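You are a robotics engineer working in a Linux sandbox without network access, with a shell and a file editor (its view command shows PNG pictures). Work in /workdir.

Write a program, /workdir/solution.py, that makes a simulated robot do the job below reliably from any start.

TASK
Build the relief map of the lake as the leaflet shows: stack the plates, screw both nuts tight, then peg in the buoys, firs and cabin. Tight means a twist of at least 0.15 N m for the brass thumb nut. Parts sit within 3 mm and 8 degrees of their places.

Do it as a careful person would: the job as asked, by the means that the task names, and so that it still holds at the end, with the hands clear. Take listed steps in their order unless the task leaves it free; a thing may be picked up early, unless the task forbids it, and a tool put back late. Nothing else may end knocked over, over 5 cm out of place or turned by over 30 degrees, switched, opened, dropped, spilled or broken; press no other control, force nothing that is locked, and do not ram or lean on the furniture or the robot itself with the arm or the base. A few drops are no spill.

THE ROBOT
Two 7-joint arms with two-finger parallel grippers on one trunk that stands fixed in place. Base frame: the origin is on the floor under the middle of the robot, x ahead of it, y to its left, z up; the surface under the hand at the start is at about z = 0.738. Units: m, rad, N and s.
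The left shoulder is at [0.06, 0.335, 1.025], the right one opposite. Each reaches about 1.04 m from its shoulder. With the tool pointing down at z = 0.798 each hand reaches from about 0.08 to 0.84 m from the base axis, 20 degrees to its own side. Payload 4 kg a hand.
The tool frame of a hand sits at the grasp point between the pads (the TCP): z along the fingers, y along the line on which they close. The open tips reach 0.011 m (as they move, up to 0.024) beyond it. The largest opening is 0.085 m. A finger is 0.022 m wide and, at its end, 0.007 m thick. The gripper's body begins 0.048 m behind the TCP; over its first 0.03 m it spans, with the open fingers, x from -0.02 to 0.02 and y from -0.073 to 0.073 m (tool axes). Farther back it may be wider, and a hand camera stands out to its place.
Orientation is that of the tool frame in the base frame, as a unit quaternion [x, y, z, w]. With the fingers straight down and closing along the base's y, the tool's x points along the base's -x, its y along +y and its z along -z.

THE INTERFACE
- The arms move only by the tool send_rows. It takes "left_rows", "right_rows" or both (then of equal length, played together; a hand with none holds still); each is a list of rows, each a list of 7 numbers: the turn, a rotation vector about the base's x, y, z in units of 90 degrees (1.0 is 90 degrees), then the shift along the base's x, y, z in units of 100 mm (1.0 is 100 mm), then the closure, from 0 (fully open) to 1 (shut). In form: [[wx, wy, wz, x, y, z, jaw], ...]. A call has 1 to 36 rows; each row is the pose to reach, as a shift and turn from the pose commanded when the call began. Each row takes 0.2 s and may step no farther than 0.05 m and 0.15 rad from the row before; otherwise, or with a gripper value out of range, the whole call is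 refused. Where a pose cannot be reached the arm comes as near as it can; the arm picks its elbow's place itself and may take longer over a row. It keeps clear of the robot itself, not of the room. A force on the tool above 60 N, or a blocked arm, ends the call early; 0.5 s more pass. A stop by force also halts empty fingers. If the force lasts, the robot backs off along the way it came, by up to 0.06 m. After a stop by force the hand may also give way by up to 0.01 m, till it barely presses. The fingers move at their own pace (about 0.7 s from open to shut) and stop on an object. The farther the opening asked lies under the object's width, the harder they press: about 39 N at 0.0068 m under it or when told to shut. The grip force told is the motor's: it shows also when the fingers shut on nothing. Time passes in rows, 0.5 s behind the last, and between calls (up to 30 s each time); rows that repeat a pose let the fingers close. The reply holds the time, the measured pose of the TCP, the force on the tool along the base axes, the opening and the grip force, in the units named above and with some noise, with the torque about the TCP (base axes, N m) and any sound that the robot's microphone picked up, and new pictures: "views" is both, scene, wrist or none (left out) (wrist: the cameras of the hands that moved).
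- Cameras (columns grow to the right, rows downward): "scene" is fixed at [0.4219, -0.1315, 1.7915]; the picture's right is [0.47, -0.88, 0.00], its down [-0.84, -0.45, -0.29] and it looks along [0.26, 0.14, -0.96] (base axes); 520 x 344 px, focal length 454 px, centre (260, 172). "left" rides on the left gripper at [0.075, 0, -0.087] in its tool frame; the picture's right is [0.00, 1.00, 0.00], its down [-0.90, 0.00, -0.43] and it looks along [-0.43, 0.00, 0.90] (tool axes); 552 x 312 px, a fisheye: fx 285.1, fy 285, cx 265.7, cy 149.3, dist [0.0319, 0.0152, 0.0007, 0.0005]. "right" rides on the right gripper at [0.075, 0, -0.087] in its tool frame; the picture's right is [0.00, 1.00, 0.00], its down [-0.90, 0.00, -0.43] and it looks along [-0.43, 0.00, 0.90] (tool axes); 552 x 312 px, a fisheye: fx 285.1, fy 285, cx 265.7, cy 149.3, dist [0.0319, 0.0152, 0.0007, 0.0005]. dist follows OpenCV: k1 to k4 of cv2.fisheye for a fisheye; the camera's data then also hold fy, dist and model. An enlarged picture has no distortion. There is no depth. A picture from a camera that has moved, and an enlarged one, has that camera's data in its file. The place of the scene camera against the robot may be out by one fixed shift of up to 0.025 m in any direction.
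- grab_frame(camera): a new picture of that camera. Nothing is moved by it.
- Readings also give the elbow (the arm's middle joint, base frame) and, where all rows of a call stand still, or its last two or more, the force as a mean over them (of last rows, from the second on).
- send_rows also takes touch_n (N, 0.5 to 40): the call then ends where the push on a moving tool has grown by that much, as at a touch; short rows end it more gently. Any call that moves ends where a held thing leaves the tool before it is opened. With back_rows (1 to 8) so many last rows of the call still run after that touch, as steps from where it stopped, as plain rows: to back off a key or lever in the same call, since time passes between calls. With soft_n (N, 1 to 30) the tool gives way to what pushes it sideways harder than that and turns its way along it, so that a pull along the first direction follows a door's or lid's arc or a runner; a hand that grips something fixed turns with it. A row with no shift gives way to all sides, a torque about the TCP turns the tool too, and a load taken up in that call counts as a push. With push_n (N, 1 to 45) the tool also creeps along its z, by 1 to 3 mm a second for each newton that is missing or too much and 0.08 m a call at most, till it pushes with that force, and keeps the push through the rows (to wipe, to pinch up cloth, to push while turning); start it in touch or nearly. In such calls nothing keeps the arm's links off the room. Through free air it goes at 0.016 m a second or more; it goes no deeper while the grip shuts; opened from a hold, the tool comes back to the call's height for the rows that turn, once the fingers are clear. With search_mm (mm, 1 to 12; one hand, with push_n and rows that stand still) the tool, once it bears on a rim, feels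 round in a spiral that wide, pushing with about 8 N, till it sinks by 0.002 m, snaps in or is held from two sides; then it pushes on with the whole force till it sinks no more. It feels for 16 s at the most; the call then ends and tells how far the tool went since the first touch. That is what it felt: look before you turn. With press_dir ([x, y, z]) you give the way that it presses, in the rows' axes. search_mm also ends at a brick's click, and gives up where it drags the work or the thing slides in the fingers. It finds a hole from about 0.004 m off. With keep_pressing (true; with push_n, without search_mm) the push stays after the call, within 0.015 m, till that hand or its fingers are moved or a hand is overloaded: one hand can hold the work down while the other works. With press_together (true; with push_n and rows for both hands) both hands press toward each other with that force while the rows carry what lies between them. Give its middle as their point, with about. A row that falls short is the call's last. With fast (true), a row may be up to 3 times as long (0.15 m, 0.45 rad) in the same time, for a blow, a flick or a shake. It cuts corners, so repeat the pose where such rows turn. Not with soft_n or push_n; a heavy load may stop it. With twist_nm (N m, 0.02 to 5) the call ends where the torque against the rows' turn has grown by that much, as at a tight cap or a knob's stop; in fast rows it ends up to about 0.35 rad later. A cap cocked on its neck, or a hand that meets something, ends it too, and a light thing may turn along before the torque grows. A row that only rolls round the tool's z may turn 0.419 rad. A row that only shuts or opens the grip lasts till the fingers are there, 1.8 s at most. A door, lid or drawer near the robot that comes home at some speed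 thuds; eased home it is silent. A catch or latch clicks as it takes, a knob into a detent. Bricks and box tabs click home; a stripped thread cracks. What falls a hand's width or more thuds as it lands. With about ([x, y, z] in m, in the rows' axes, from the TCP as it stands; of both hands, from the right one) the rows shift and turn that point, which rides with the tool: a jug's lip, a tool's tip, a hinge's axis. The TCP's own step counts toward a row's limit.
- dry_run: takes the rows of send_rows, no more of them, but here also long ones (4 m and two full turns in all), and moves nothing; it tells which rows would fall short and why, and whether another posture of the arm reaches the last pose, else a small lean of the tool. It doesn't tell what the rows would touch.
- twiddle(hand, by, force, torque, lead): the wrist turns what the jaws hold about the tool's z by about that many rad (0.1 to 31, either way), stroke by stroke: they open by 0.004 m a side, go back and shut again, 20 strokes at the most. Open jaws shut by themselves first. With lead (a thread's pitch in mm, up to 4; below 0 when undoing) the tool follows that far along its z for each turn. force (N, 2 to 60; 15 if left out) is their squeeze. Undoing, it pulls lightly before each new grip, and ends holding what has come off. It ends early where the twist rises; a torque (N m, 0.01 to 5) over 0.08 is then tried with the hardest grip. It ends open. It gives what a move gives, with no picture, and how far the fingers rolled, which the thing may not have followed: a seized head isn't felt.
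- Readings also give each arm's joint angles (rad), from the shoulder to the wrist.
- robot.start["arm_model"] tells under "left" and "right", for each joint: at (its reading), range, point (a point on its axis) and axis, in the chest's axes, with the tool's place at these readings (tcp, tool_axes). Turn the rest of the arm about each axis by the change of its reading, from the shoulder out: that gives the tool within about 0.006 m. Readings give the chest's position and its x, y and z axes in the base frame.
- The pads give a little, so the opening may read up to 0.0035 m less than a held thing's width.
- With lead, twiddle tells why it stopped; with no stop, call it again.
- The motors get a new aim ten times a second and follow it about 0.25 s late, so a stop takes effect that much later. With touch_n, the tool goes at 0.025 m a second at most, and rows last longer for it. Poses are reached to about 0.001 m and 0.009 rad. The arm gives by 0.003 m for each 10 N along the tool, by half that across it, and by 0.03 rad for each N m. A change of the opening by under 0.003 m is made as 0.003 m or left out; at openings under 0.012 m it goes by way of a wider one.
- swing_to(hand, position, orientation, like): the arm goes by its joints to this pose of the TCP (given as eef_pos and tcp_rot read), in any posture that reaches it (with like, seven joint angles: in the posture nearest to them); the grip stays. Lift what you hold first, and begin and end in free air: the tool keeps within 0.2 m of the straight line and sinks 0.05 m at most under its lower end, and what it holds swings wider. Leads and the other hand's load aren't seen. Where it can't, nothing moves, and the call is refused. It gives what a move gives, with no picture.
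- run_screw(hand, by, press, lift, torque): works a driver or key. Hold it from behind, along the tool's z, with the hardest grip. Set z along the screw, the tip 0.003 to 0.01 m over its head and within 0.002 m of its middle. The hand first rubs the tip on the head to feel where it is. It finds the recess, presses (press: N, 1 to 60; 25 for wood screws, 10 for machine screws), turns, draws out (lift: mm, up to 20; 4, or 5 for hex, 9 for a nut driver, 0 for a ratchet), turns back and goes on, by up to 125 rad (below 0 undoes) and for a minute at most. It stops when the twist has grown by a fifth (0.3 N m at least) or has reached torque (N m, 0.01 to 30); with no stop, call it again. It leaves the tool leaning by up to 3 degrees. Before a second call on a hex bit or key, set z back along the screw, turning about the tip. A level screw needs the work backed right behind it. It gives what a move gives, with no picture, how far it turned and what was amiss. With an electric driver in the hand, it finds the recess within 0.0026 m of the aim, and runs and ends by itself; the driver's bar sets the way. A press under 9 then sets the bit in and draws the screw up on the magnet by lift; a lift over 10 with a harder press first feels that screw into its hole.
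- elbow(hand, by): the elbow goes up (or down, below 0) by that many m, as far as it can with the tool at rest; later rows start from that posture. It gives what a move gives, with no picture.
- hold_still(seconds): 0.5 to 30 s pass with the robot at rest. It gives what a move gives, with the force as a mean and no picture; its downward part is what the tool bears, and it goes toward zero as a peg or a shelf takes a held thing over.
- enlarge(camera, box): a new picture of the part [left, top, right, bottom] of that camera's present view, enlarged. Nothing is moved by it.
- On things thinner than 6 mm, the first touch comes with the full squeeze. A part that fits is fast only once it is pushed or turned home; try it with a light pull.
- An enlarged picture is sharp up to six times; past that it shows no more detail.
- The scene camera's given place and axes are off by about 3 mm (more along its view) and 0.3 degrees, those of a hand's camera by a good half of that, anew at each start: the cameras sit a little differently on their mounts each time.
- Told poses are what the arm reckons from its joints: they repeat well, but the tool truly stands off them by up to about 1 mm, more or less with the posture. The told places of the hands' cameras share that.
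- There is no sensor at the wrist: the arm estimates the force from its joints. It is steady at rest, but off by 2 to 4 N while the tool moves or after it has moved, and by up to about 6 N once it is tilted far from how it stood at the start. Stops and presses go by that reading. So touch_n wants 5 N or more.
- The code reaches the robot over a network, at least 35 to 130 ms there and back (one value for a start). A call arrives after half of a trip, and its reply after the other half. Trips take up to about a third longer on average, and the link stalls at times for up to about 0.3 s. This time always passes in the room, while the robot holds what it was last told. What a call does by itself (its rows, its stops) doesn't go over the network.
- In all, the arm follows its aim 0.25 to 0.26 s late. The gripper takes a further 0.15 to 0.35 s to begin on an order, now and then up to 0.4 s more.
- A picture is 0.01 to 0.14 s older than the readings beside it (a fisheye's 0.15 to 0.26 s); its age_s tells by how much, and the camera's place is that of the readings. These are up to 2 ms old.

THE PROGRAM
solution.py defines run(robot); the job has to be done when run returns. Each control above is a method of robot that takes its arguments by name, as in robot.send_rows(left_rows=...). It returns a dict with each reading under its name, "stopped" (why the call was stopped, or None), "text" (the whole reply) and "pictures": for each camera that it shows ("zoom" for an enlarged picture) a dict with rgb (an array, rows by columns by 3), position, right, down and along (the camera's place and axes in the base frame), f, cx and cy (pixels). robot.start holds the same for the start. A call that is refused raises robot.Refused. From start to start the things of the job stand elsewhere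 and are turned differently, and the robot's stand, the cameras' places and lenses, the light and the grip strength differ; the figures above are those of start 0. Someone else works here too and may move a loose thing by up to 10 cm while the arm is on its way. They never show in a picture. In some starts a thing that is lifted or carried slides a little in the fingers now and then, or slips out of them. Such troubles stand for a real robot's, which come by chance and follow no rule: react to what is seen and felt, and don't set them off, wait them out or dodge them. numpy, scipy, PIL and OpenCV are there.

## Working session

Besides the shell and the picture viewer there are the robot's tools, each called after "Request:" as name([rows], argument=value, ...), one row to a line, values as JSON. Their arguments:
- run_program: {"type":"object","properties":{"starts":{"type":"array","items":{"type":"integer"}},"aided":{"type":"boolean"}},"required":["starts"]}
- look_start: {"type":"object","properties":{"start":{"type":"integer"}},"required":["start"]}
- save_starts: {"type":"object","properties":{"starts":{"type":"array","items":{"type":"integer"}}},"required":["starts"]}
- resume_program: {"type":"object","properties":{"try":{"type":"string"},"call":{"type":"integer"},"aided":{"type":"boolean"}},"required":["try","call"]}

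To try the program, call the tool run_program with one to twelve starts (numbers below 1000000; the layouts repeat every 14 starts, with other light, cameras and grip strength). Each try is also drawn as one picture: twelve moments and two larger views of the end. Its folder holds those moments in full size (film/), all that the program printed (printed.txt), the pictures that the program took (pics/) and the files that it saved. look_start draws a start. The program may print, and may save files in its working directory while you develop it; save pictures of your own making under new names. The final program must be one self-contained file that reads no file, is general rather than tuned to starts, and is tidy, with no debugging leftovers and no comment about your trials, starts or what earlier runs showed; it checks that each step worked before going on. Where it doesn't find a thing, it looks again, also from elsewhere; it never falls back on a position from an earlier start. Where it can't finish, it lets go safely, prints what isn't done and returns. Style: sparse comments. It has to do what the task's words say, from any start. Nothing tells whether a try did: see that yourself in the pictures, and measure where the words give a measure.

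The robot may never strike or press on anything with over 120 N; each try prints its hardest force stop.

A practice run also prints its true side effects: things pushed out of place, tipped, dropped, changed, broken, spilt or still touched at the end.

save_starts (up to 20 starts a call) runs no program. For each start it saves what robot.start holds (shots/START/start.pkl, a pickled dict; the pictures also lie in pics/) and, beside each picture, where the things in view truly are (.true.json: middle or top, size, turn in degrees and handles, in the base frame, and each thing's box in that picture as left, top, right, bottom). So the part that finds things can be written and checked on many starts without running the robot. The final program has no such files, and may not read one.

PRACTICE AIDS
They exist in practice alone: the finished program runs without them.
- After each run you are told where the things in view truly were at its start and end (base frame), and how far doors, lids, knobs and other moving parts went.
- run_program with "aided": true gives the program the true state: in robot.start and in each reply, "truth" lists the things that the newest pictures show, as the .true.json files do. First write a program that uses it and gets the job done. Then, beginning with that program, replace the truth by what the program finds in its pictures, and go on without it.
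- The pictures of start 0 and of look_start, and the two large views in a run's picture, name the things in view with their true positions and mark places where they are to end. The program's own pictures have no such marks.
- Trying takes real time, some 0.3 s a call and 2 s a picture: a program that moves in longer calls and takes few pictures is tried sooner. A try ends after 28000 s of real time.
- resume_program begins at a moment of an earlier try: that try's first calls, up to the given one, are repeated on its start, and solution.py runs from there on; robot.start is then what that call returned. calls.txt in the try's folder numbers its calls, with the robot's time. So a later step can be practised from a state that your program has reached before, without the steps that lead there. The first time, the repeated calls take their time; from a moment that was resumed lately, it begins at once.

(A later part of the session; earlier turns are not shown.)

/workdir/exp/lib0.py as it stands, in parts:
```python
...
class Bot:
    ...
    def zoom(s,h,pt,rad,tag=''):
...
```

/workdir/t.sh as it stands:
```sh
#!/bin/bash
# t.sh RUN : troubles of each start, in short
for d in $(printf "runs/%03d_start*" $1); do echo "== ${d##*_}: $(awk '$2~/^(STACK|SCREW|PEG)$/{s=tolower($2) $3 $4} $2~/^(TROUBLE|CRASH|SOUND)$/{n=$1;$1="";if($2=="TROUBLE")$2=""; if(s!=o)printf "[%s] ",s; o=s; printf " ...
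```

Request:
run_program(starts=[51,54,55,56,57,59,60,61,62,63])

```text
start 51: the program ran to its end; ended at 2568 s after 1068 calls; force stops 0; side effects: none; picture: runs/026_start51/film.png
truly, at the start (base frame, m): purple contour plate middle [0.75, 0.392, 0.742], turned -88.0 degrees; blue contour plate middle [0.568, -0.187, 0.742], turned -103.0 degrees; teal contour plate middle [0.479, 0.311, 0.742], turned -169.0 degrees; green contour plate middle [0.76, -0.122, 0.742], turned -88.0 degrees; red buoy peg middle [0.577, -0.138, 0.764], turned -105.0 degrees; red buoy peg middle [0.634, 0.049, 0.756], turned 172.0 degrees; yellow buoy peg middle [0.445, 0.149, 0.756], turned -25.0 degrees; yellow buoy peg middle [0.695, 0.297, 0.764], turned 14.0 degrees; white buoy peg middle [0.609, -0.187, 0.764], turned -79.0 degrees; white buoy peg middle [0.519, 0.378, 0.764], turned 157.0 degrees; little fir middle [0.538, 0.307, 0.766], turned 120.0 degrees; little fir middle [0.498, 0.175, 0.758], turned 20.0 degrees; little fir middle [0.753, -0.086, 0.758], turned 46.0 degrees; little cabin middle [0.56, -0.038, 0.752], turned 174.0 degrees; brass thumb nut middle [0.814, -0.258, 0.745], turned 122.0 degrees; brass thumb nut middle [0.506, -0.348, 0.745], turned -33.0 degrees
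truly, at the end (base frame, m): purple contour plate middle [0.736, 0.103, 0.756], turned -91.0 degrees; blue contour plate middle [0.734, 0.103, 0.764], turned -90.0 degrees; teal contour plate middle [0.735, 0.102, 0.772], turned -90.0 degrees; green contour plate middle [0.735, 0.102, 0.78], turned -91.0 degrees; red buoy peg middle [0.729, 0.141, 0.778], turned -106.0 degrees; red buoy peg middle [0.769, 0.069, 0.786], turned -173.0 degrees; yellow buoy peg middle [0.775, 0.138, 0.786], turned -40.0 degrees; yellow buoy peg middle [0.728, 0.048, 0.778], turned 44.0 degrees; white buoy peg middle [0.708, 0.048, 0.786], turned -49.0 degrees; white buoy peg middle [0.745, 0.119, 0.77], turned 127.0 degrees; little fir middle [0.793, 0.19, 0.796], turned 104.0 degrees; little fir middle [0.713, 0.192, 0.796], turned 19.0 degrees; little fir middle [0.795, 0.048, 0.796], turned 62.0 degrees; little cabin middle [0.679, 0.021, 0.791], turned -90.0 degrees; brass thumb nut middle [0.789, 0.017, 0.791], turned -88.0 degrees; brass thumb nut middle [0.681, 0.188, 0.791], turned 110.0 degrees
The map is built.

start 54: the program ran to its end; ended at 2083 s after 910 calls; force stops 0; side effects: none; picture: runs/026_start54/film.png
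truly, at the start (base frame, m): purple contour plate middle [0.716, 0.424, 0.743], turned 8.0 degrees; blue contour plate middle [0.382, -0.028, 0.743], turned -89.0 degrees; teal contour plate middle [0.465, 0.474, 0.743], turned -77.0 degrees; green contour plate middle [0.75, -0.072, 0.743], turned -73.0 degrees; red buoy peg middle [0.469, 0.339, 0.756], turned -7.0 degrees; red buoy peg middle [0.613, 0.292, 0.756], turned 21.0 degrees; yellow buoy peg middle [0.639, 0.472, 0.764], turned 6.0 degrees; yellow buoy peg middle [0.717, -0.17, 0.764], turned 132.0 degrees; white buoy peg middle [0.651, 0.024, 0.756], turned 173.0 degrees; white buoy peg middle [0.69, 0.295, 0.756], turned -83.0 degrees; little fir middle [0.504, 0.381, 0.766], turned 96.0 degrees; little fir middle [0.748, -0.066, 0.758], turned 113.0 degrees; little fir middle [0.751, -0.104, 0.758], turned 105.0 degrees; little cabin middle [0.713, 0.384, 0.76], turned -39.0 degrees; brass thumb nut middle [0.704, -0.304, 0.746], turned 107.0 degrees; brass thumb nut middle [0.623, -0.015, 0.746], turned -166.0 degrees
truly, at the end (base frame, m): purple contour plate middle [0.721, 0.169, 0.757], turned -90.0 degrees; blue contour plate middle [0.721, 0.17, 0.765], turned -90.0 degrees; teal contour plate middle [0.721, 0.169, 0.773], turned -90.0 degrees; green contour plate middle [0.721, 0.17, 0.781], turned -90.0 degrees; red buoy peg middle [0.715, 0.208, 0.779], turned -67.0 degrees; red buoy peg middle [0.756, 0.136, 0.787], turned 14.0 degrees; yellow buoy peg middle [0.715, 0.115, 0.779], turned 36.0 degrees; yellow buoy peg middle [0.76, 0.206, 0.787], turned -151.0 degrees; white buoy peg middle [0.73, 0.184, 0.771], turned -127.0 degrees; white buoy peg middle [0.694, 0.115, 0.787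], turned -24.0 degrees; little fir middle [0.781, 0.117, 0.797], turned 173.0 degrees; little fir middle [0.697, 0.26, 0.797], turned 142.0 degrees; little fir middle [0.778, 0.258, 0.797], turned 135.0 degrees; little cabin middle [0.666, 0.088, 0.791], turned -90.0 degrees; brass thumb nut middle [0.776, 0.085, 0.792], turned -70.0 degrees; brass thumb nut middle [0.666, 0.254, 0.792], turned -23.0 degrees
The map is built.

start 55: the program ran to its end; ended at 2900 s after 1208 calls; force stops 0; side effects: none; picture: runs/026_start55/film.png
truly, at the start (base frame, m): purple contour plate middle [0.767, 0.299, 0.741], turned -85.0 degrees; blue contour plate middle [0.462, -0.214, 0.741], turned -52.0 degrees; teal contour plate middle [0.44, 0.287, 0.741], turned 63.0 degrees; green contour plate middle [0.786, -0.246, 0.741], turned -79.0 degrees; red buoy peg middle [0.408, 0.312, 0.763], turned 145.0 degrees; red buoy peg middle [0.601, -0.154, 0.755], turned -119.0 degrees; yellow buoy peg middle [0.852, -0.04, 0.755], turned 141.0 degrees; yellow buoy peg middle [0.656, 0.177, 0.755], turned -112.0 degrees; white buoy peg middle [0.632, -0.225, 0.755], turned -24.0 degrees; white buoy peg middle [0.698, -0.104, 0.755], turned -89.0 degrees; little fir middle [0.454, 0.345, 0.765], turned 113.0 degrees; little fir middle [0.668, -0.168, 0.757], turned -61.0 degrees; little fir middle [0.511, 0.277, 0.765], turned 138.0 degrees; little cabin middle [0.382, 0.227, 0.759], turned -133.0 degrees; brass thumb nut middle [0.675, -0.453, 0.744], turned -68.0 degrees; brass thumb nut middle [0.663, -0.326, 0.744], turned 172.0 degrees
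truly, at the end (base frame, m): purple contour plate middle [0.726, 0.034, 0.755], turned -89.0 degrees; blue contour plate middle [0.725, 0.034, 0.763], turned -90.0 degrees; teal contour plate middle [0.725, 0.035, 0.771], turned -90.0 degrees; green contour plate middle [0.726, 0.034, 0.779], turned -90.0 degrees; red buoy peg middle [0.76, 0.002, 0.785], turned 103.0 degrees; red buoy peg middle [0.719, 0.073, 0.777], turned -135.0 degrees; yellow buoy peg middle [0.765, 0.071, 0.785], turned 141.0 degrees; yellow buoy peg middle [0.719, -0.021, 0.777], turned -67.0 degrees; white buoy peg middle [0.699, -0.019, 0.785], turned -24.0 degrees; white buoy peg middle [0.735, 0.05, 0.769], turned -90.0 degrees; little fir middle [0.702, 0.124, 0.795], turned -145.0 degrees; little fir middle [0.786, -0.018, 0.795], turned -46.0 degrees; little fir middle [0.783, 0.123, 0.795], turned 124.0 degrees; little cabin middle [0.671, -0.047, 0.79], turned -90.0 degrees; brass thumb nut middle [0.67, 0.119, 0.79], turned 84.0 degrees; brass thumb nut middle [0.781, -0.05, 0.79], turned -15.0 degrees
The map is built.

start 56: the program ran to its end; ended at 2654 s after 1125 calls; force stops 0; side effects: none; picture: runs/026_start56/film.png
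truly, at the start (base frame, m): purple contour plate middle [0.766, 0.263, 0.746], turned -93.0 degrees; blue contour plate middle [0.593, -0.233, 0.746], turned -89.0 degrees; teal contour plate middle [0.529, 0.28, 0.746], turned -78.0 degrees; green contour plate middle [0.766, -0.238, 0.746], turned -91.0 degrees; red buoy peg middle [0.827, 0.2, 0.767], turned 18.0 degrees; red buoy peg middle [0.534, -0.228, 0.767], turned 159.0 degrees; yellow buoy peg middle [0.741, -0.25, 0.759], turned -12.0 degrees; yellow buoy peg middle [0.587, -0.306, 0.767], turned 55.0 degrees; white buoy peg middle [0.646, 0.104, 0.759], turned 138.0 degrees; white buoy peg middle [0.608, 0.026, 0.748], turned -106.0 degrees; little fir middle [0.57, 0.324, 0.769], turned -88.0 degrees; little fir middle [0.499, -0.107, 0.761], turned -160.0 degrees; little fir middle [0.674, -0.106, 0.761], turned -1.0 degrees; little cabin middle [0.459, -0.152, 0.755], turned 30.0 degrees; brass thumb nut middle [0.712, -0.397, 0.749], turned -166.0 degrees; brass thumb nut middle [0.642, -0.39, 0.749], turned 160.0 degrees
truly, at the end (base frame, m): purple contour plate middle [0.738, 0.016, 0.76], turned -91.0 degrees; blue contour plate middle [0.738, 0.015, 0.768], turned -91.0 degrees; teal contour plate middle [0.738, 0.016, 0.776], turned -91.0 degrees; green contour plate middle [0.738, 0.016, 0.784], turned -91.0 degrees; red buoy peg middle [0.732, 0.054, 0.782], turned -28.0 degrees; red buoy peg middle [0.772, -0.018, 0.79], turned 114.0 degrees; yellow buoy peg middle [0.778, 0.051, 0.79], turned -27.0 degrees; yellow buoy peg middle [0.731, -0.039, 0.782], turned 84.0 degrees; white buoy peg middle [0.747, 0.031, 0.774], turned 152.0 degrees; white buoy peg middle [0.711, -0.038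, 0.79], turned 126.0 degrees; little fir middle [0.796, 0.103, 0.8], turned -118.0 degrees; little fir middle [0.797, -0.038, 0.8], turned -116.0 degrees; little fir middle [0.715, 0.106, 0.8], turned -63.0 degrees; little cabin middle [0.682, -0.066, 0.794], turned 89.0 degrees; brass thumb nut middle [0.684, 0.102, 0.795], turned -52.0 degrees; brass thumb nut middle [0.792, -0.07, 0.795], turned -10.0 degrees
The map is built.

start 57: the program ran to its end; ended at 2246 s after 961 calls; force stops 0; side effects: none; picture: runs/026_start57/film.png
truly, at the start (base frame, m): purple contour plate middle [0.773, 0.362, 0.747], turned -94.0 degrees; blue contour plate middle [0.455, -0.16, 0.747], turned 17.0 degrees; teal contour plate middle [0.536, 0.373, 0.747], turned -102.0 degrees; green contour plate middle [0.766, -0.132, 0.747], turned -79.0 degrees; red buoy peg middle [0.827, 0.122, 0.76], turned -87.0 degrees; red buoy peg middle [0.537, 0.364, 0.749], turned -177.0 degrees; yellow buoy peg middle [0.631, 0.316, 0.749], turned -95.0 degrees; yellow buoy peg middle [0.831, -0.205, 0.768], turned -88.0 degrees; white buoy peg middle [0.573, 0.243, 0.749], turned 161.0 degrees; white buoy peg middle [0.581, 0.303, 0.768], turned -172.0 degrees; little fir middle [0.623, 0.109, 0.762], turned -56.0 degrees; little fir middle [0.621, -0.097, 0.762], turned -121.0 degrees; little fir middle [0.633, -0.034, 0.762], turned 80.0 degrees; little cabin middle [0.516, -0.143, 0.764], turned -106.0 degrees; brass thumb nut middle [0.674, -0.325, 0.75], turned -103.0 degrees; brass thumb nut middle [0.617, -0.295, 0.75], turned -115.0 degrees
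truly, at the end (base frame, m): purple contour plate middle [0.725, 0.114, 0.761], turned -93.0 degrees; blue contour plate middle [0.725, 0.114, 0.769], turned -93.0 degrees; teal contour plate middle [0.725, 0.114, 0.777], turned -93.0 degrees; green contour plate middle [0.725, 0.114, 0.785], turned -93.0 degrees; red buoy peg middle [0.721, 0.153, 0.783], turned -151.0 degrees; red buoy peg middle [0.758, 0.079, 0.791], turned -172.0 degrees; yellow buoy peg middle [0.767, 0.148, 0.791], turned 144.0 degrees; yellow buoy peg middle [0.716, 0.06, 0.783], turned -11.0 degrees; white buoy peg middle [0.695, 0.062, 0.791], turned 63.0 degrees; white buoy peg middle [0.735, 0.128, 0.775], turned -164.0 degrees; little fir middle [0.781, 0.058, 0.801], turned -59.0 degrees; little fir middle [0.705, 0.206, 0.801], turned -95.0 degrees; little fir middle [0.787, 0.199, 0.801], turned 77.0 degrees; little cabin middle [0.665, 0.036, 0.795], turned -93.0 degrees; brass thumb nut middle [0.674, 0.202, 0.796], turned 88.0 degrees; brass thumb nut middle [0.775, 0.027, 0.796], turned 24.0 degrees
The map is built.

start 59: the program ran to its end; ended at 3071 s after 1240 calls; force stops 0; side effects: none; picture: runs/026_start59/film.png
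truly, at the start (base frame, m): purple contour plate middle [0.803, 0.321, 0.751], turned -110.0 degrees; blue contour plate middle [0.529, -0.215, 0.751], turned -90.0 degrees; teal contour plate middle [0.612, 0.286, 0.751], turned -93.0 degrees; green contour plate middle [0.739, -0.197, 0.751], turned -96.0 degrees; red buoy peg middle [0.46, -0.202, 0.772], turned -173.0 degrees; red buoy peg middle [0.628, -0.133, 0.764], turned -177.0 degrees; yellow buoy peg middle [0.607, 0.267, 0.764], turned 115.0 degrees; yellow buoy peg middle [0.747, 0.316, 0.772], turned 170.0 degrees; white buoy peg middle [0.707, -0.1, 0.772], turned 83.0 degrees; white buoy peg middle [0.712, 0.273, 0.772], turned 126.0 degrees; little fir middle [0.44, 0.207, 0.766], turned 7.0 degrees; little fir middle [0.488, 0.091, 0.766], turned 61.0 degrees; little fir middle [0.475, 0.138, 0.766], turned -10.0 degrees; little cabin middle [0.445, -0.045, 0.76], turned 41.0 degrees; brass thumb nut middle [0.69, -0.385, 0.754], turned 129.0 degrees; brass thumb nut middle [0.57, -0.35, 0.754], turned 92.0 degrees
truly, at the end (base frame, m): purple contour plate middle [0.746, 0.039, 0.765], turned -95.0 degrees; blue contour plate middle [0.746, 0.039, 0.773], turned -95.0 degrees; teal contour plate middle [0.745, 0.04, 0.781], turned -95.0 degrees; green contour plate middle [0.745, 0.039, 0.789], turned -95.0 degrees; red buoy peg middle [0.743, 0.078, 0.787], turned 178.0 degrees; red buoy peg middle [0.777, 0.004, 0.795], turned -153.0 degrees; yellow buoy peg middle [0.788, 0.072, 0.795], turned 80.0 degrees; yellow buoy peg middle [0.735, -0.015, 0.787], turned 127.0 degrees; white buoy peg middle [0.755, 0.054, 0.779], turned 106.0 degrees; white buoy peg middle [0.714, -0.012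, 0.795], turned 118.0 degrees; little fir middle [0.81, 0.122, 0.805], turned 45.0 degrees; little fir middle [0.729, 0.131, 0.805], turned 71.0 degrees; little fir middle [0.8, -0.019, 0.805], turned -30.0 degrees; little cabin middle [0.682, -0.038, 0.799], turned 85.0 degrees; brass thumb nut middle [0.793, -0.05, 0.8], turned -96.0 degrees; brass thumb nut middle [0.698, 0.129, 0.799], turned -106.0 degrees
The map is built.

start 60: the program ran to its end; ended at 1887 s after 835 calls; force stops 0; side effects: none; picture: runs/026_start60/film.png
truly, at the start (base frame, m): purple contour plate middle [0.734, 0.444, 0.75], turned -84.0 degrees; blue contour plate middle [0.473, -0.063, 0.75], turned -126.0 degrees; teal contour plate middle [0.505, 0.508, 0.75], turned -44.0 degrees; green contour plate middle [0.732, -0.077, 0.75], turned -81.0 degrees; red buoy peg middle [0.754, 0.373, 0.771], turned -109.0 degrees; red buoy peg middle [0.794, 0.394, 0.771], turned -23.0 degrees; yellow buoy peg middle [0.463, 0.453, 0.771], turned -94.0 degrees; yellow buoy peg middle [0.485, 0.139, 0.763], turned -176.0 degrees; white buoy peg middle [0.431, 0.079, 0.763], turned -151.0 degrees; white buoy peg middle [0.535, 0.418, 0.771], turned -172.0 degrees; little fir middle [0.458, -0.103, 0.773], turned -32.0 degrees; little fir middle [0.766, 0.074, 0.765], turned -93.0 degrees; little fir middle [0.655, -0.215, 0.765], turned -158.0 degrees; little cabin middle [0.425, 0.236, 0.76], turned 149.0 degrees; brass thumb nut middle [0.823, -0.227, 0.753], turned 133.0 degrees; brass thumb nut middle [0.754, -0.225, 0.753], turned 91.0 degrees
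truly, at the end (base frame, m): purple contour plate middle [0.722, 0.219, 0.764], turned -86.0 degrees; blue contour plate middle [0.722, 0.22, 0.772], turned -86.0 degrees; teal contour plate middle [0.722, 0.22, 0.78], turned -86.0 degrees; green contour plate middle [0.722, 0.221, 0.788], turned -86.0 degrees; red buoy peg middle [0.713, 0.258, 0.786], turned -159.0 degrees; red buoy peg middle [0.759, 0.189, 0.794], turned -29.0 degrees; yellow buoy peg middle [0.76, 0.259, 0.794], turned -100.0 degrees; yellow buoy peg middle [0.719, 0.166, 0.786], turned -98.0 degrees; white buoy peg middle [0.73, 0.235, 0.778], turned -101.0 degrees; white buoy peg middle [0.699, 0.164, 0.794], turned 151.0 degrees; little fir middle [0.785, 0.172, 0.804], turned 51.0 degrees; little fir middle [0.692, 0.309, 0.804], turned -123.0 degrees; little cabin middle [0.673, 0.135, 0.799], turned 94.0 degrees; brass thumb nut middle [0.783, 0.139, 0.799], turned -84.0 degrees; brass thumb nut middle [0.661, 0.301, 0.799], turned -77.0 degrees; peg board middle [0.561, 0.203, 0.753], turned -85.0 degrees
The map is built.

start 61: the program ran to its end; ended at 2908 s after 1253 calls; force stops 0; side effects: none; picture: runs/026_start61/film.png
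truly, at the start (base frame, m): purple contour plate middle [0.75, 0.365, 0.75], turned -93.0 degrees; blue contour plate middle [0.527, -0.169, 0.75], turned -63.0 degrees; teal contour plate middle [0.527, 0.376, 0.75], turned 90.0 degrees; green contour plate middle [0.723, -0.135, 0.75], turned -92.0 degrees; red buoy peg middle [0.539, 0.226, 0.763], turned -149.0 degrees; red buoy peg middle [0.648, 0.356, 0.763], turned 106.0 degrees; yellow buoy peg middle [0.493, -0.139, 0.771], turned 57.0 degrees; yellow buoy peg middle [0.795, -0.062, 0.771], turned -50.0 degrees; white buoy peg middle [0.834, -0.067, 0.763], turned -160.0 degrees; white buoy peg middle [0.727, -0.035, 0.771], turned -7.0 degrees; little fir middle [0.64, 0.463, 0.765], turned 128.0 degrees; little fir middle [0.511, -0.218, 0.773], turned -15.0 degrees; little fir middle [0.711, 0.372, 0.773], turned 137.0 degrees; little cabin middle [0.72, 0.31, 0.768], turned -123.0 degrees; brass thumb nut middle [0.758, -0.3, 0.753], turned 140.0 degrees; brass thumb nut middle [0.558, -0.327, 0.753], turned -85.0 degrees
truly, at the end (base frame, m): purple contour plate middle [0.71, 0.09, 0.764], turned -89.0 degrees; blue contour plate middle [0.709, 0.09, 0.772], turned -89.0 degrees; teal contour plate middle [0.709, 0.091, 0.78], turned -89.0 degrees; green contour plate middle [0.71, 0.09, 0.788], turned -88.0 degrees; red buoy peg middle [0.745, 0.058, 0.794], turned -163.0 degrees; red buoy peg middle [0.702, 0.128, 0.786], turned 45.0 degrees; yellow buoy peg middle [0.705, 0.035, 0.786], turned 134.0 degrees; yellow buoy peg middle [0.748, 0.127, 0.794], turned -2.0 degrees; white buoy peg middle [0.684, 0.036, 0.794], turned -74.0 degrees; white buoy peg middle [0.718, 0.106, 0.778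], turned -19.0 degrees; little fir middle [0.771, 0.038, 0.804], turned 113.0 degrees; little fir middle [0.764, 0.179, 0.804], turned 134.0 degrees; little fir middle [0.684, 0.179, 0.804], turned 121.0 degrees; little cabin middle [0.657, 0.006, 0.799], turned -88.0 degrees; brass thumb nut middle [0.766, 0.006, 0.799], turned -100.0 degrees; brass thumb nut middle [0.653, 0.174, 0.799], turned 77.0 degrees
The map is built.

start 62: the program ran to its end; ended at 2117 s after 902 calls; force stops 0; side effects: none; picture: runs/026_start62/film.png
truly, at the start (base frame, m): purple contour plate middle [0.773, 0.389, 0.753], turned -87.0 degrees; blue contour plate middle [0.565, -0.111, 0.753], turned -89.0 degrees; teal contour plate middle [0.556, 0.382, 0.753], turned -87.0 degrees; green contour plate middle [0.735, -0.117, 0.753], turned -87.0 degrees; red buoy peg middle [0.601, 0.473, 0.774], turned 18.0 degrees; red buoy peg middle [0.766, 0.257, 0.766], turned -115.0 degrees; yellow buoy peg middle [0.393, 0.254, 0.766], turned 37.0 degrees; white buoy peg middle [0.709, -0.292, 0.766], turned -178.0 degrees; white buoy peg middle [0.662, 0.418, 0.766], turned 147.0 degrees; little fir middle [0.82, 0.033, 0.768], turned -69.0 degrees; little fir middle [0.455, -0.201, 0.756], turned 116.0 degrees; little fir middle [0.623, -0.244, 0.768], turned 88.0 degrees; little cabin middle [0.751, 0.47, 0.771], turned 166.0 degrees; brass thumb nut middle [0.845, -0.176, 0.756], turned 101.0 degrees; brass thumb nut middle [0.712, -0.334, 0.756], turned 112.0 degrees; peg board middle [0.548, 0.122, 0.756], turned -88.0 degrees
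truly, at the end (base frame, m): purple contour plate middle [0.709, 0.127, 0.767], turned -88.0 degrees; blue contour plate middle [0.709, 0.128, 0.775], turned -88.0 degrees; teal contour plate middle [0.709, 0.128, 0.783], turned -88.0 degrees; green contour plate middle [0.709, 0.127, 0.791], turned -88.0 degrees; red buoy peg middle [0.701, 0.166, 0.789], turned -52.0 degrees; red buoy peg middle [0.744, 0.095, 0.797], turned -96.0 degrees; yellow buoy peg middle [0.747, 0.165, 0.797], turned -117.0 degrees; yellow buoy peg middle [0.704, 0.073, 0.789], turned 69.0 degrees; white buoy peg middle [0.683, 0.073, 0.797], turned -114.0 degrees; little fir middle [0.763, 0.216, 0.807], turned -54.0 degrees; little fir middle [0.681, 0.216, 0.807], turned -111.0 degrees; little fir middle [0.77, 0.075, 0.807], turned 76.0 degrees; little cabin middle [0.656, 0.043, 0.802], turned 92.0 degrees; brass thumb nut middle [0.652, 0.211, 0.802], turned -137.0 degrees; brass thumb nut middle [0.767, 0.044, 0.802], turned -124.0 degrees; peg board middle [0.547, 0.122, 0.756], turned -88.0 degrees
The map is built.

start 63: the program ran to its end; ended at 3221 s after 1305 calls; force stops 0; side effects: none; picture: runs/026_start63/film.png
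truly, at the start (base frame, m): purple contour plate middle [0.763, 0.337, 0.742], turned -87.0 degrees; blue contour plate middle [0.569, -0.178, 0.742], turned -88.0 degrees; teal contour plate middle [0.597, 0.315, 0.742], turned -86.0 degrees; green contour plate middle [0.76, -0.185, 0.742], turned -87.0 degrees; red buoy peg middle [0.607, -0.159, 0.763], turned 41.0 degrees; red buoy peg middle [0.597, 0.3, 0.755], turned -143.0 degrees; yellow buoy peg middle [0.504, 0.166, 0.755], turned -7.0 degrees; yellow buoy peg middle [0.655, -0.053, 0.755], turned 89.0 degrees; white buoy peg middle [0.662, 0.084, 0.755], turned 34.0 degrees; white buoy peg middle [0.547, -0.119, 0.763], turned -15.0 degrees; little fir middle [0.821, 0.278, 0.765], turned -11.0 degrees; little fir middle [0.452, -0.133, 0.757], turned -1.0 degrees; little fir middle [0.419, 0.041, 0.757], turned -46.0 degrees; little cabin middle [0.509, 0.124, 0.752], turned -163.0 degrees; brass thumb nut middle [0.882, -0.229, 0.745], turned 104.0 degrees; brass thumb nut middle [0.62, -0.316, 0.745], turned -17.0 degrees
truly, at the end (base frame, m): purple contour plate middle [0.755, 0.078, 0.756], turned -90.0 degrees; blue contour plate middle [0.755, 0.078, 0.764], turned -90.0 degrees; teal contour plate middle [0.756, 0.078, 0.772], turned -90.0 degrees; green contour plate middle [0.755, 0.078, 0.78], turned -90.0 degrees; red buoy peg middle [0.75, 0.116, 0.778], turned 29.0 degrees; red buoy peg middle [0.791, 0.044, 0.786], turned -174.0 degrees; yellow buoy peg middle [0.796, 0.114, 0.786], turned 9.0 degrees; yellow buoy peg middle [0.75, 0.023, 0.778], turned 133.0 degrees; white buoy peg middle [0.729, 0.024, 0.786], turned 35.0 degrees; white buoy peg middle [0.764, 0.093, 0.77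], turned 45.0 degrees; little fir middle [0.813, 0.166, 0.796], turned -26.0 degrees; little fir middle [0.815, 0.024, 0.796], turned 0.0 degrees; little fir middle [0.731, 0.168, 0.796], turned -17.0 degrees; little cabin middle [0.7, -0.004, 0.791], turned -90.0 degrees; brass thumb nut middle [0.81, -0.008, 0.791], turned -145.0 degrees; brass thumb nut middle [0.7, 0.162, 0.791], turned 124.0 degrees
The map is built.
```

```bash
cd /workdir && cp -r src src_run26 && ./t.sh 26 2>&1 | cut -c1-900; ls runs/026_start60 runs/026_start60/film
```

```text
== start51: 
== start54: [stackpurple] #80 left hand did not arrive: stopped in row 8 (left hand): held thing left tool; commanded pose; 
== start55: [stackpurple] #47 purple plate has slipped; [stackteal] #148 left hand did not arrive: stopped in row 7 (left hand): held thing left tool; commanded pose; #207 left hand did not arrive: stopped in row 24 (left hand): held thing left tool; commanded pos; [screw(-85,-55)] #572 nut is not tight; [screw(85,55)] #723 right hand did not arrive: out of reach; 
== start56: [screw(-85,-55)] #494 nut is not tight; [peg(white,teal,(54.0000,-26.5000))] #857 fingers missed white buoy; 
== start57: 
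== start59: [screw(-85,-55)] #494 nut is not tight; #702"; 
== start60: 
== start61: [peg(white,teal,(54.0000,-26.5000))] #762 left arm was stopped: stopped in row 7 (left hand): held thing left tool; commanded pose is ; #793 left arm was stopped: stopped in row 3 (left hand): held thing left tool; commanded pose is ; #822 right hand did not arrive: out of reach; [peg(fir,green,(53,60))] #974 fir has slid too far; #1011 right hand did not arrive: stopped in row 5 (right hand): held thing left tool; commanded po; [peg(fir,green,(-90,-24))] #1136 right hand did not arrive: stopped in row 20 (right hand): held thing left tool; commanded p; 
== start62: [screw(-85,-55)] #219 left hand did not arrive: out of reach; [peg(fir,green,(-90,-24))] #767 fingers missed fir; 
== start63: [screw(-85,-55)] #496 nut is not tight; #704"; 
runs/026_start60:
calls.txt
film
film.png
log.pkl
notes.txt
pics
printed.txt
solution.py

runs/026_start60/film:
00_0s.png
01_69s.png
02_117s.png
03_172s.png
04_279s.png
05_436s.png
06_676s.png
07_878s.png
08_1090s.png
09_1275s.png
10_1584s.png
11_1887s.png
```

View /workdir/runs/026_start60/film.png

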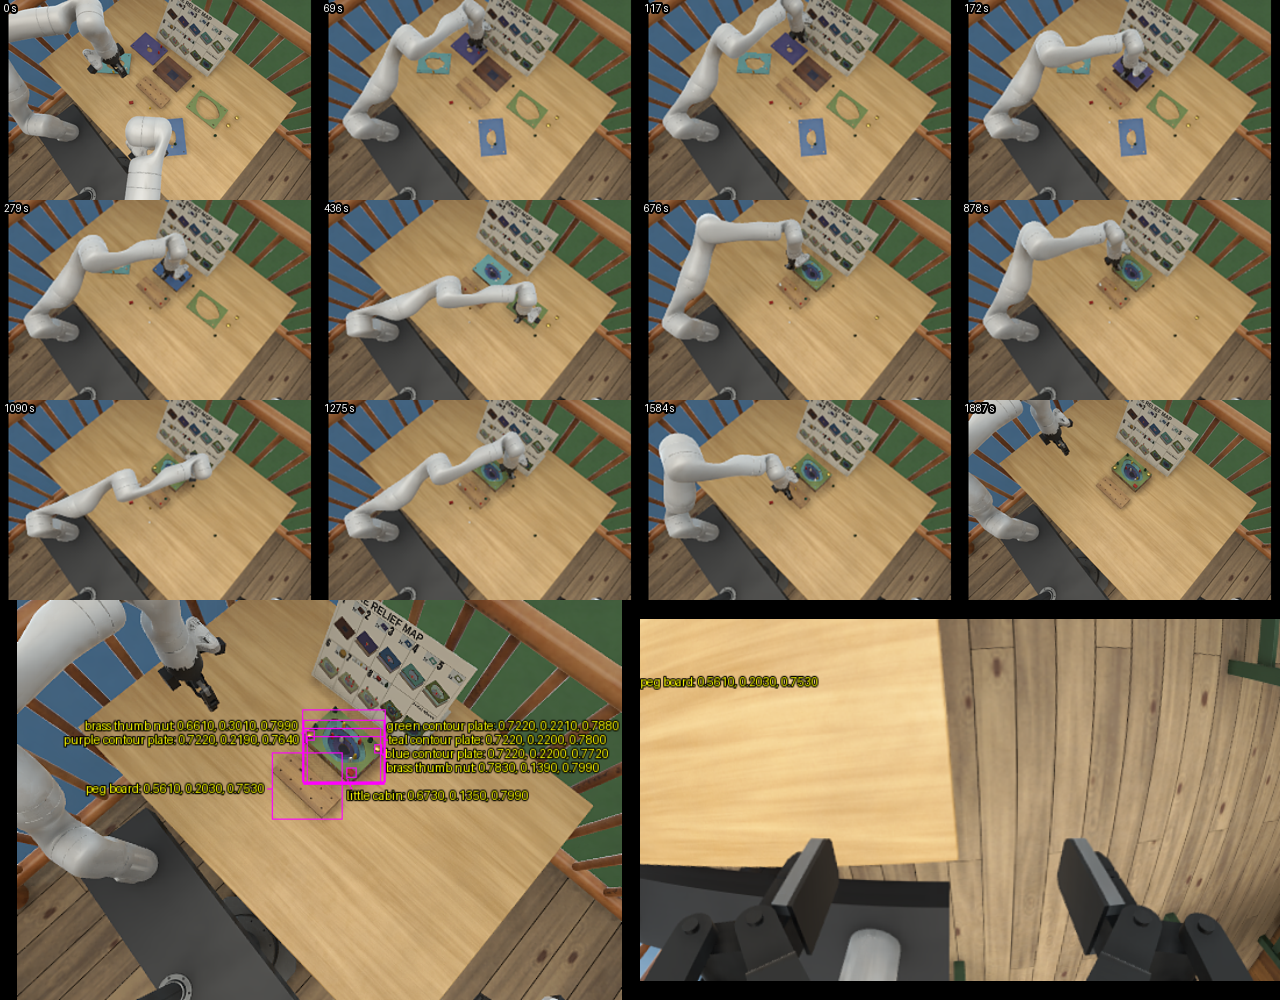

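View /workdir/runs/026_start62/film.png

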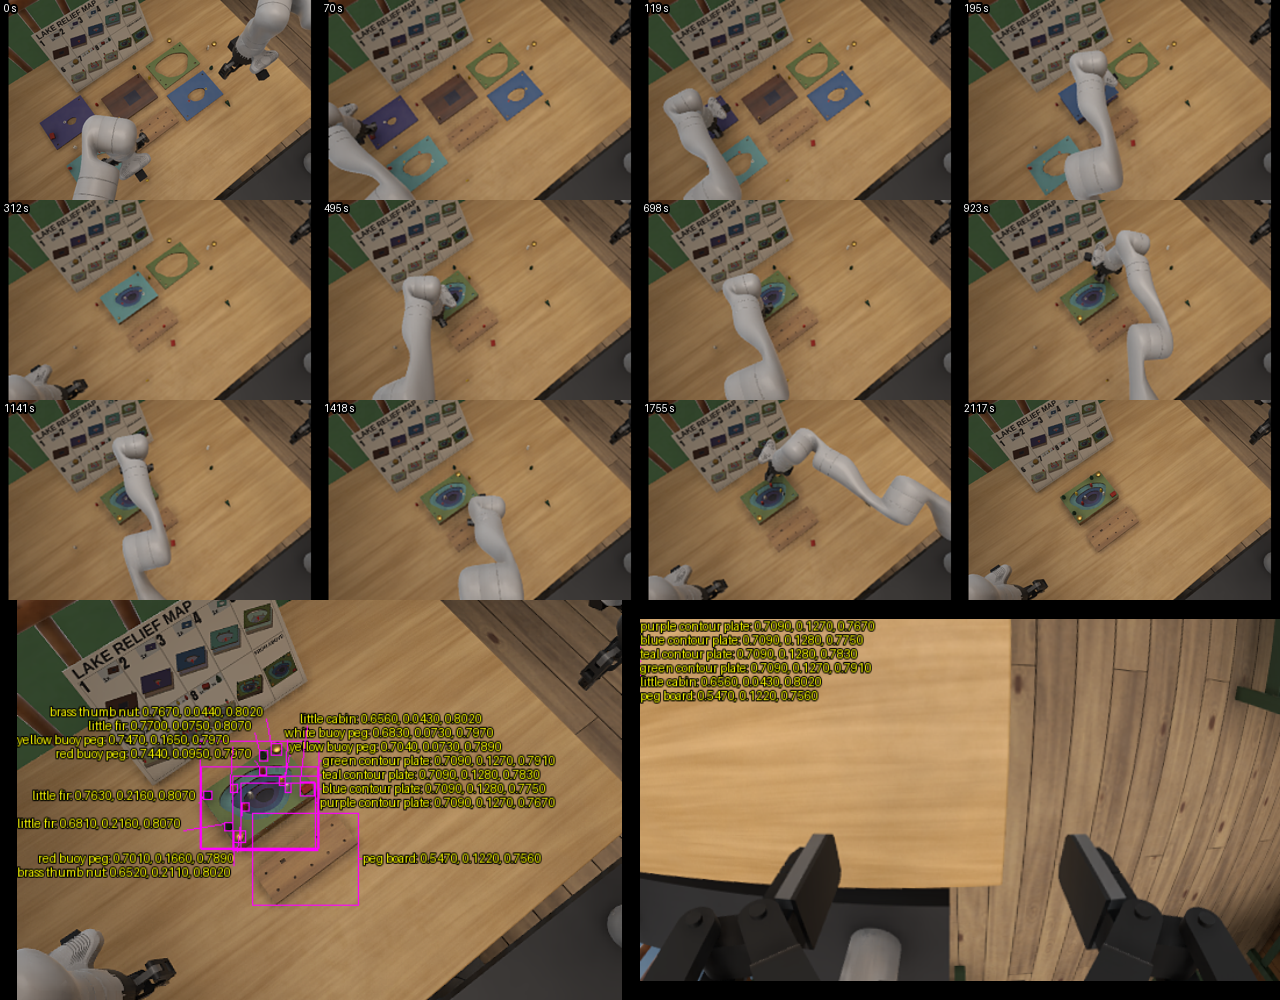

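```bash
cd /workdir && cat exp/vw.py | head -50; ls runs/026_start60/pics | tail -14; ls runs/026_start62/pics | tail -14; python3 - <<'E'
import cv2,glob,numpy as np
rows=[]
for s in (60,62):
    fs=sorted(glob.glob(f'runs/026_start{s}/pics/*zoom.png'),key=lambda f:int(f.split('/')[-1].split('_')[0]))[-14:-12]
    rows.append(np.hstack([cv2.resize(cv2.imread(f),(500,500)) for f in fs]))
cv2.imwrite('tmp/m.png',np.vstack(rows))
E
```

```text
"""vw.py cols width RUN/START:view,view ... (f = film frame index)"""
exec(open('/workdir/exp/seel.py').read())
ims=[];lab=[]
for a in sys.argv[3:]:
    R,vs=a.split(':'); r=Run(R)
    for j in vs.split(','):
        if j[0]=='f': f=sorted(glob.glob(r.dir+'/film/*'))[int(j[1:])]; ims.append(cv2.imread(f)[...,::-1].copy()); lab.append(os.path.basename(f)); continue
        L=j[-1]=='L'; j=j.rstrip('L')
        j=min(range(len(r.L['views'])),key=lambda i:abs(r.L['views'][i][2]-int(j[1:]))) if j[0]=='#' else int(j)
        v=r.view(j); F={f[0]:f for f in r.L['fits'] if j in f[3] and f[0]!='pads'}
        ims.append(labim(v) if L else overlay(v,[(SHAPES[f[0]],f[2]) for f in F.values()])); lab.append(f'{R} v{j} #{r.L["views"][j][2]}')
mont(ims,int(sys.argv[1]),int(sys.argv[2]),labels=lab)
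889_zoom.json
889_zoom.png
892_zoom.json
892_zoom.png
893_zoom.json
893_zoom.png
895_zoom.json
895_zoom.png
896_zoom.json
896_zoom.png
898_zoom.json
898_zoom.png
899_zoom.json
899_zoom.png
957_zoom.json
957_zoom.png
960_zoom.json
960_zoom.png
961_zoom.json
961_zoom.png
963_zoom.json
963_zoom.png
964_zoom.json
964_zoom.png
966_zoom.json
966_zoom.png
967_zoom.json
967_zoom.png
```

```bash
cd /workdir && cat n.sh t.sh; W=200 ./n.sh 26/59 2 215 300
```

```text
#!/bin/bash
# n.sh RUN/START [level 0|1|2] [from to]
d=$(printf "runs/%03d_start%s" ${1%/*} ${1#*/})
awk -v l=${2:-0} -v a=${3:-0} -v b=${4:-99999} '{n=substr($1,2)+0; if($1!~/^#/)n=p; p=n; if(n<a||n>b)next; if($2=="."&&l<2)next; if($2==":"&&l<1)next; print}' $d/notes.txt | sed 's/, /,/g; s/  */ /g' | cut -c1-${W:-420}
#!/bin/bash
# t.sh RUN : troubles of each start, in short
for d in $(printf "runs/%03d_start*" $1); do echo "== ${d##*_}: $(awk '$2~/^(STACK|SCREW|PEG)$/{s=tolower($2) $3 $4} $2~/^(TROUBLE|CRASH|SOUND)$/{n=$1;$1="";if($2=="TROUBLE")$2=""; if(s!=o)printf "[%s] ",s; o=s; printf "%s%s; ",n,($0==l?"\"":substr($0,1,110)); l=$0}' $d/notes.txt | sed 's/ the / /g; s/  */ /g')"; done
#215 . r rows8 t 419.0 [674.5,-200.7,842.7] F [2.1,-1.2,0.4] T [0.05,0.35,0.18] w 13.2 26.9 
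#216 . r rows12 t 422.1 [684.2,31.9,842.5] F [1.5,-0.6,0.9] T [-0.13,0.28,0.24] w 13.2 27.0 
#217 : fit 175 fit_near_hand green [99] q0.93 d[0.3,0.1,0.1] r[0.0,0.1,-0.6]
#218 . r rows7 t 424.4 [684.1,31.9,842.3] F [0.3,-1.1,0.8] T [-0.08,0.05,0.37] w 13.2 26.2 
#219 . r rows9 {'touch_n': 12} t 426.9 [684.3,32.5,832.0] F [0.5,-1.2,1.7] T [-0.12,0.06,0.26] w 13.2 27.1 
#220 : fit 176 fit_near_hand green [100] q0.91 d[0.0,-0.2,-0.3] r[0.0,-0.2,0.0]
#221 . r rows17 {'touch_n': 9} t 431.2 [684.6,32.3,816.6] F [-0.1,-0.1,0.8] T [-0.05,0.1,0.23] w 13.2 27.5 
#221 press 0.0012 9 = 0.0003 0s
#222 : fit 177 fit_near_hand green [101] q0.91 d[0.0,-0.0,0.2] r[0.2,0.3,0.1]
#223 . r rows6 {'touch_n': 12} t 433.4 [684.7,32.5,812.3] F [0.2,0.6,2.1] T [-0.07,0.09,0.14] w 13.2 26.4 
#223 press 0.0030 12 = 0.0005 0s
#224 . r rows2 t 434.9 [684.7,32.6,811.9] F [-0.5,-0.3,1.4] T [0.04,-0.02,0.14] w 18.5 0.0 
#225 . r rows11 t 437.7 [684.7,32.8,861.5] F [0.5,-1.2,1.3] T [0.0,0.3,0.16] w 18.5 0.1 
#226 . r rows7 t 439.8 [694.0,20.2,861.5] F [1.7,0.3,1.7] T [-0.26,0.27,0.14] w 84.8 0.2 
#228 . r rows8 t 442.2 [654.4,34.4,861.8] F [3.0,-0.5,2.5] T [0.03,0.46,0.1] w 84.8 0.0 
#229 : fit 178 fit_board green [102,103] q0.95 d[-0.1,0.0,-0.3] r[0.2,-0.5,-0.1]
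#229 : state 9
#229 SCREW (-85,-55)
#229 plan nut@[570,-349,748] () = [right c1.3 g0.6 w21 h0 l35 -> base [695,124] h42 l35] 0s
#230 . r rows29 t 450.0 [564.9,-378.4,824.8] F [1.5,-1.6,2.1] T [0.07,0.47,0.35] w 84.8 0.0 
#232 . r rows8 t 452.4 [564.7,-318.1,826.4] F [1.1,-3.4,2.7] T [0.29,0.55,0.43] w 84.8 0.1 
#233 : fit 179 fitted nut [104,105] q1.00 d[0.1,-0.5,0.2] r[0.0,-0.0,-0.1]
#233 : fit 180 fitted nut [104,105] q0.42 d[-0.6,0.1,-0.1] r[0.0,-0.0,-2.1]
#233 : fit 181 fitted nut [104,105] q0.37 d[-0.1,-0.4,-0.0] r[-0.0,-0.0,-2.6]
#233 : fit 182 refine_part nut [104,105] q1.00 d[0.0,-0.0,0.2] r[0.0,-0.0,-0.0]
#233 refine_part nut@[569,-349,747] (,) = 0s
#233 TAKE nut@[569,-349,747] [right c1.3 g0.6 w21 h-0 l35 -> base [695,124] h42 l35]
#234 . r rows5 t 454.9 [564.7,-318.3,834.8] F [1.0,-2.6,2.1] T [0.14,0.35,0.31] w 29.5 0.0 
#235 . r rows7 t 456.9 [564.4,-349.4,834.7] F [0.0,-2.1,1.9] T [0.3,0.37,0.44] w 29.5 0.1 
#236 . r rows18 {'touch_n': 12} t 461.1 [564.2,-349.7,775.5] F [1.2,-1.8,2.3] T [0.08,0.44,0.45] w 29.5 0.1 
#237 : fit 183 fit_near_hand nut [106] q0.80 d[0.0,-0.1,0.0] r[-0.0,-0.0,0.0]
#238 . r rows2 t 462.9 [564.3,-349.5,774.4] F [0.6,-3.1,3.0] T [0.21,0.37,0.55] w 20.8 26.8 
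#239 . r rows8 t 465.1 [564.3,-349.5,844.8] F [0.1,-2.3,1.5] T [0.18,0.25,0.55] w 20.8 27.1 
#240 . r rows19 t 469.7 [715.2,101.1,872.0] F [0.0,-1.6,3.2] T [-0.03,0.45,0.37] w 20.8 26.4 
#242 . r rows8 t 472.1 [674.7,146.1,871.7] F [0.9,-2.7,3.8] T [0.01,0.46,0.57] w 20.8 26.4 
#243 : fit 184 fit_board green [107,108] q0.98 d[-0.4,-0.1,-0.2] r[-0.0,-0.0,-0.0]
#243 : fit 185 fit_board posts [107,108] q0.00 d[0.0,0.0,0.0] r[0.0,0.0,0.0]
#244 : fit 186 fit_near_hand nut [109] q0.84 d[0.3,0.3,-0.0] r[0.0,0.0,0.0]
#245 . r rows8 t 475.3 [693.8,122.7,844.9] F [-0.3,-1.5,2.6] T [-0.01,0.32,0.35] w 20.8 27.1 
#246 . r rows9 {'touch_n': 12} t 477.7 [694.4,123.1,833.9] F [0.1,-0.3,3.5] T [-0.08,0.43,0.34] w 20.8 26.8 
#247 : fit 187 fit_near_hand nut [110] q0.82 d[-0.0,-0.0,0.0] r[0.0,-0.0,0.0]
#248 . r rows10 {'touch_n': 10} t 481.4 [693.5,123.0,826.0] F [-0.9,-1.8,0.6] T [0.03,0.27,0.33] w 20.8 27.2 
#248 press 0.0012 10 = -0.0007 0s
#249 : fit 188 fit_near_hand nut [111] q0.82 d[0.1,0.1,-0.0] r[0.0,0.0,0.0]
#250 . r rows14 {'twist_nm': 0.35} t 485.6 [693.0,129.2,826.7] F [0.1,-1.7,-2.6] T [0.17,0.32,0.37] w 20.8 26.5 
#250 . JOINTS [1.0,1.3,0.9,0.6,-0.3,1.2,-1.1] [0.2,0.1,0.9,0.1,-1.0,-0.1,0.3]
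#251 . r rows2 t 487.8 [693.0,129.2,826.5] F [1.2,-2.6,2.4] T [0.41,0.54,0.52] w 26.0 0.1 
#251 . JOINTS [1.0,1.3,0.9,0.6,-0.3,1.2,-1.1] [0.2,0.1,0.9,0.1,-1.0,-0.1,0.3]
#252 . r rows11 t 490.6 [693.3,129.1,876.6] F [-0.1,-3.1,2.5] T [0.41,0.34,0.52] w 26.0 0.0 
#252 . JOINTS [1.0,1.3,0.9,0.5,-0.3,1.2,-1.1] [0.2,0.0,0.9,0.1,-0.9,-0.1,0.2]
#253 . r rows17 t 494.7 [714.1,101.1,872.1] F [0.2,-2.9,3.0] T [0.18,0.34,0.44] w 85.3 0.0 
#255 . r rows8 t 497.3 [673.7,145.1,871.6] F [1.1,-1.4,2.5] T [-0.06,0.13,0.5] w 85.3 0.0 
#256 : fit 189 fit_board green [112,113] q0.93 d[-0.1,-0.2,0.3] r[-0.0,0.0,0.2]
#256 : fit 190 refine_seated nut [112,113] q1.00 d[-0.4,-0.3,1.0] r[-0.0,-0.0,0.1]
#257 . r rows27 t 504.1 [470.5,-460.0,1029.7] F [0.4,-0.5,1.0] T [0.04,-0.02,-0.01] w 85.3 0.0 
#258 . l rows18 t 508.4 [687.9,97.7,869.3] F [-1.7,-0.4,2.5] T [0.0,-0.21,-0.24] w 85.3 0.1 
#260 . l rows8 t 510.8 [707.5,155.0,869.6] F [-0.8,0.5,1.3] T [-0.15,-0.15,0.09] w 85.3 0.0 
#261 : fit 191 fit_board green [114,115] q1.00 d[0.2,-0.2,-0.8] r[-0.0,0.0,-0.3]
#261 : fit 192 refine_seated nut [114,115] q0.99 d[-0.2,-0.2,-0.3] r[-0.0,-0.0,-0.3]
#262 . l rows18 t 515.7 [698.1,126.5,858.3] F [-1.1,0.3,0.6] T [-0.19,-0.08,-0.02] w 29.3 0.1 
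#263 . l rows14 {'touch_n': 12} t 519.1 [698.1,126.9,818.8] F [-2.7,0.6,1.9] T [-0.11,-0.49,0.03] w 29.3 0.1 
#264 . l rows2 t 520.5 [698.6,126.6,819.2] F [-0.6,-0.2,1.8] T [-0.11,-0.44,0.02] w 20.8 26.8 
#265 . l rows28 {'twist_nm': 0.35} t 527.2 [698.7,126.0,818.3] F [-0.5,-2.3,1.7] T [0.1,-0.27,-0.13] w 20.8 26.6 
#266 . l rows2 t 528.6 [698.2,126.3,819.1] F [-1.2,-1.5,1.3] T [0.18,-0.27,-0.11] w 28.8 0.1 
#267 . l rows31 t 535.5 [698.6,126.4,818.9] F [-2.3,-0.6,1.3] T [0.04,-0.19,0.09] w 28.8 0.1 
#268 . l rows2 t 536.9 [698.6,126.4,819.0] F [-2.3,-0.5,1.4] T [0.03,-0.18,0.08] w 20.5 26.6 
#269 . l rows28 {'twist_nm': 0.35} t 543.1 [698.3,126.1,818.5] F [0.6,-3.7,2.1] T [0.12,-0.08,-0.02] w 20.5 26.7 
#270 . l rows2 t 544.6 [698.7,126.7,818.6] F [-0.7,-2.0,1.9] T [0.13,-0.05,0.0] w 29.5 0.0 
#271 . l rows31 t 551.4 [698.4,127.1,819.3] F [-1.3,-1.6,1.4] T [0.11,-0.25,0.09] w 29.5 0.2 
#272 . l rows2 t 552.8 [698.6,127.0,819.3] F [-0.6,-2.4,1.8] T [0.21,-0.29,0.09] w 20.8 26.7 
#273 . l rows28 {'twist_nm': 0.35} t 559.0 [698.5,125.9,818.9] F [-1.3,-4.0,1.5] T [0.19,-0.02,-0.03] w 20.8 26.7 
#274 . l rows2 t 560.5 [698.3,126.6,818.7] F [0.5,-0.3,1.1] T [-0.07,0.2,0.08] w 29.3 0.1 
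#275 . l rows31 t 567.3 [698.4,126.8,819.1] F [0.1,-0.2,1.2] T [0.07,-0.13,-0.04] w 29.3 0.0 
#276 . l rows2 t 568.9 [698.5,126.8,819.2] F [0.5,-0.4,1.4] T [0.07,-0.13,-0.07] w 20.8 26.7 
#277 . l rows28 {'twist_nm': 0.35} t 577.2 [698.3,126.0,818.6] F [-3.8,-1.4,1.3] T [0.05,-0.25,0.1] w 20.8 26.6 
#278 . l rows2 t 578.6 [698.8,126.5,818.5] F [-1.1,-0.1,0.8] T [-0.12,-0.16,0.03] w 29.3 0.1 
#279 . l rows31 t 585.5 [698.8,126.7,818.8] F [-0.6,-1.2,1.0] T [0.02,-0.26,-0.07] w 29.3 0.2 
#280 . l rows2 t 586.9 [698.7,126.8,818.9] F [-0.9,-0.6,1.2] T [-0.03,-0.19,-0.07] w 20.8 26.8 
#281 . l rows28 {'twist_nm': 0.35} t 594.7 [698.4,126.1,818.4] F [0.7,-4.1,0.1] T [0.22,-0.16,0.08] w 20.8 26.8 
#282 . l rows2 t 596.2 [698.4,126.2,818.5] F [-1.2,-1.6,0.0] T [0.21,-0.2,0.07] w 29.3 0.1 
#283 . l rows31 t 603.0 [698.6,126.6,818.9] F [-0.9,-1.1,0.7] T [0.16,-0.25,0.06] w 29.3 0.0 
#284 . l rows2 t 604.4 [698.7,126.6,819.0] F [-0.8,-1.1,0.8] T [0.15,-0.25,0.05] w 20.8 26.5 
#285 . l rows28 {'twist_nm': 0.35} t 612.2 [698.3,126.2,818.5] F [-0.8,0.1,1.3] T [-0.12,0.05,0.0] w 20.8 26.8 
#286 . l rows2 t 613.7 [698.3,126.2,818.4] F [-0.9,0.1,1.0] T [-0.11,0.06,0.0] w 29.5 0.1 
#287 . l rows31 t 620.5 [698.6,126.6,818.7] F [-1.2,-1.2,1.4] T [0.09,-0.14,-0.01] w 29.5 0.0 
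#288 . l rows2 t 622.3 [698.6,126.7,818.7] F [-1.4,-1.3,1.5] T [0.13,-0.13,0.02] w 20.8 26.3 
#289 . l rows28 {'twist_nm': 0.35} t 629.4 [698.2,126.3,818.3] F [0.0,-1.3,1.4] T [0.09,0.07,0.06] w 20.8 26.7 
#290 . l rows2 t 630.8 [698.1,126.3,818.3] F [-0.1,-1.4,1.0] T [0.1,0.06,0.07] w 28.8 0.0 
#291 . l rows31 t 637.6 [698.7,126.7,818.6] F [-0.5,-1.4,1.2] T [0.11,-0.2,0.02] w 28.8 0.1 
#292 . l rows2 t 639.1 [698.7,126.7,818.6] F [-0.5,-1.3,1.3] T [0.1,-0.19,0.02] w 20.8 26.6 
#293 . l rows28 {'twist_nm': 0.35} t 645.3 [698.1,126.1,818.4] F [-0.6,-2.8,2.0] T [0.11,-0.18,-0.04] w 20.8 26.3 
#294 . l rows2 t 646.8 [698.1,126.7,819.0] F [-1.1,-1.2,1.0] T [-0.01,-0.15,0.01] w 28.8 0.0 
#295 . l rows31 t 653.6 [698.6,126.6,818.9] F [0.1,0.0,2.0] T [0.11,-0.08,-0.02] w 28.8 0.1 
#296 . l rows2 t 655.0 [698.5,126.6,818.9] F [-0.3,0.0,1.9] T [0.12,-0.08,-0.02] w 20.8 26.5 
#297 . l rows28 {'twist_nm': 0.35} t 661.3 [698.4,126.2,818.5] F [-0.9,-0.6,1.3] T [0.22,-0.19,-0.02] w 20.8 26.7 
#298 . l rows2 t 662.5 [698.4,126.2,818.5] F [-0.9,-0.7,1.1] T [0.22,-0.2,-0.01] w 28.8 0.0 
#299 . l rows31 t 669.3 [698.4,126.4,818.9] F [0.2,-0.2,2.3] T [0.01,0.04,-0.05] w 28.8 0.1 
#300 . l rows2 t 670.8 [698.5,126.4,819.0] F [0.1,-0.3,2.5] T [0.02,0.03,-0.06] w 20.8 27.3 
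```

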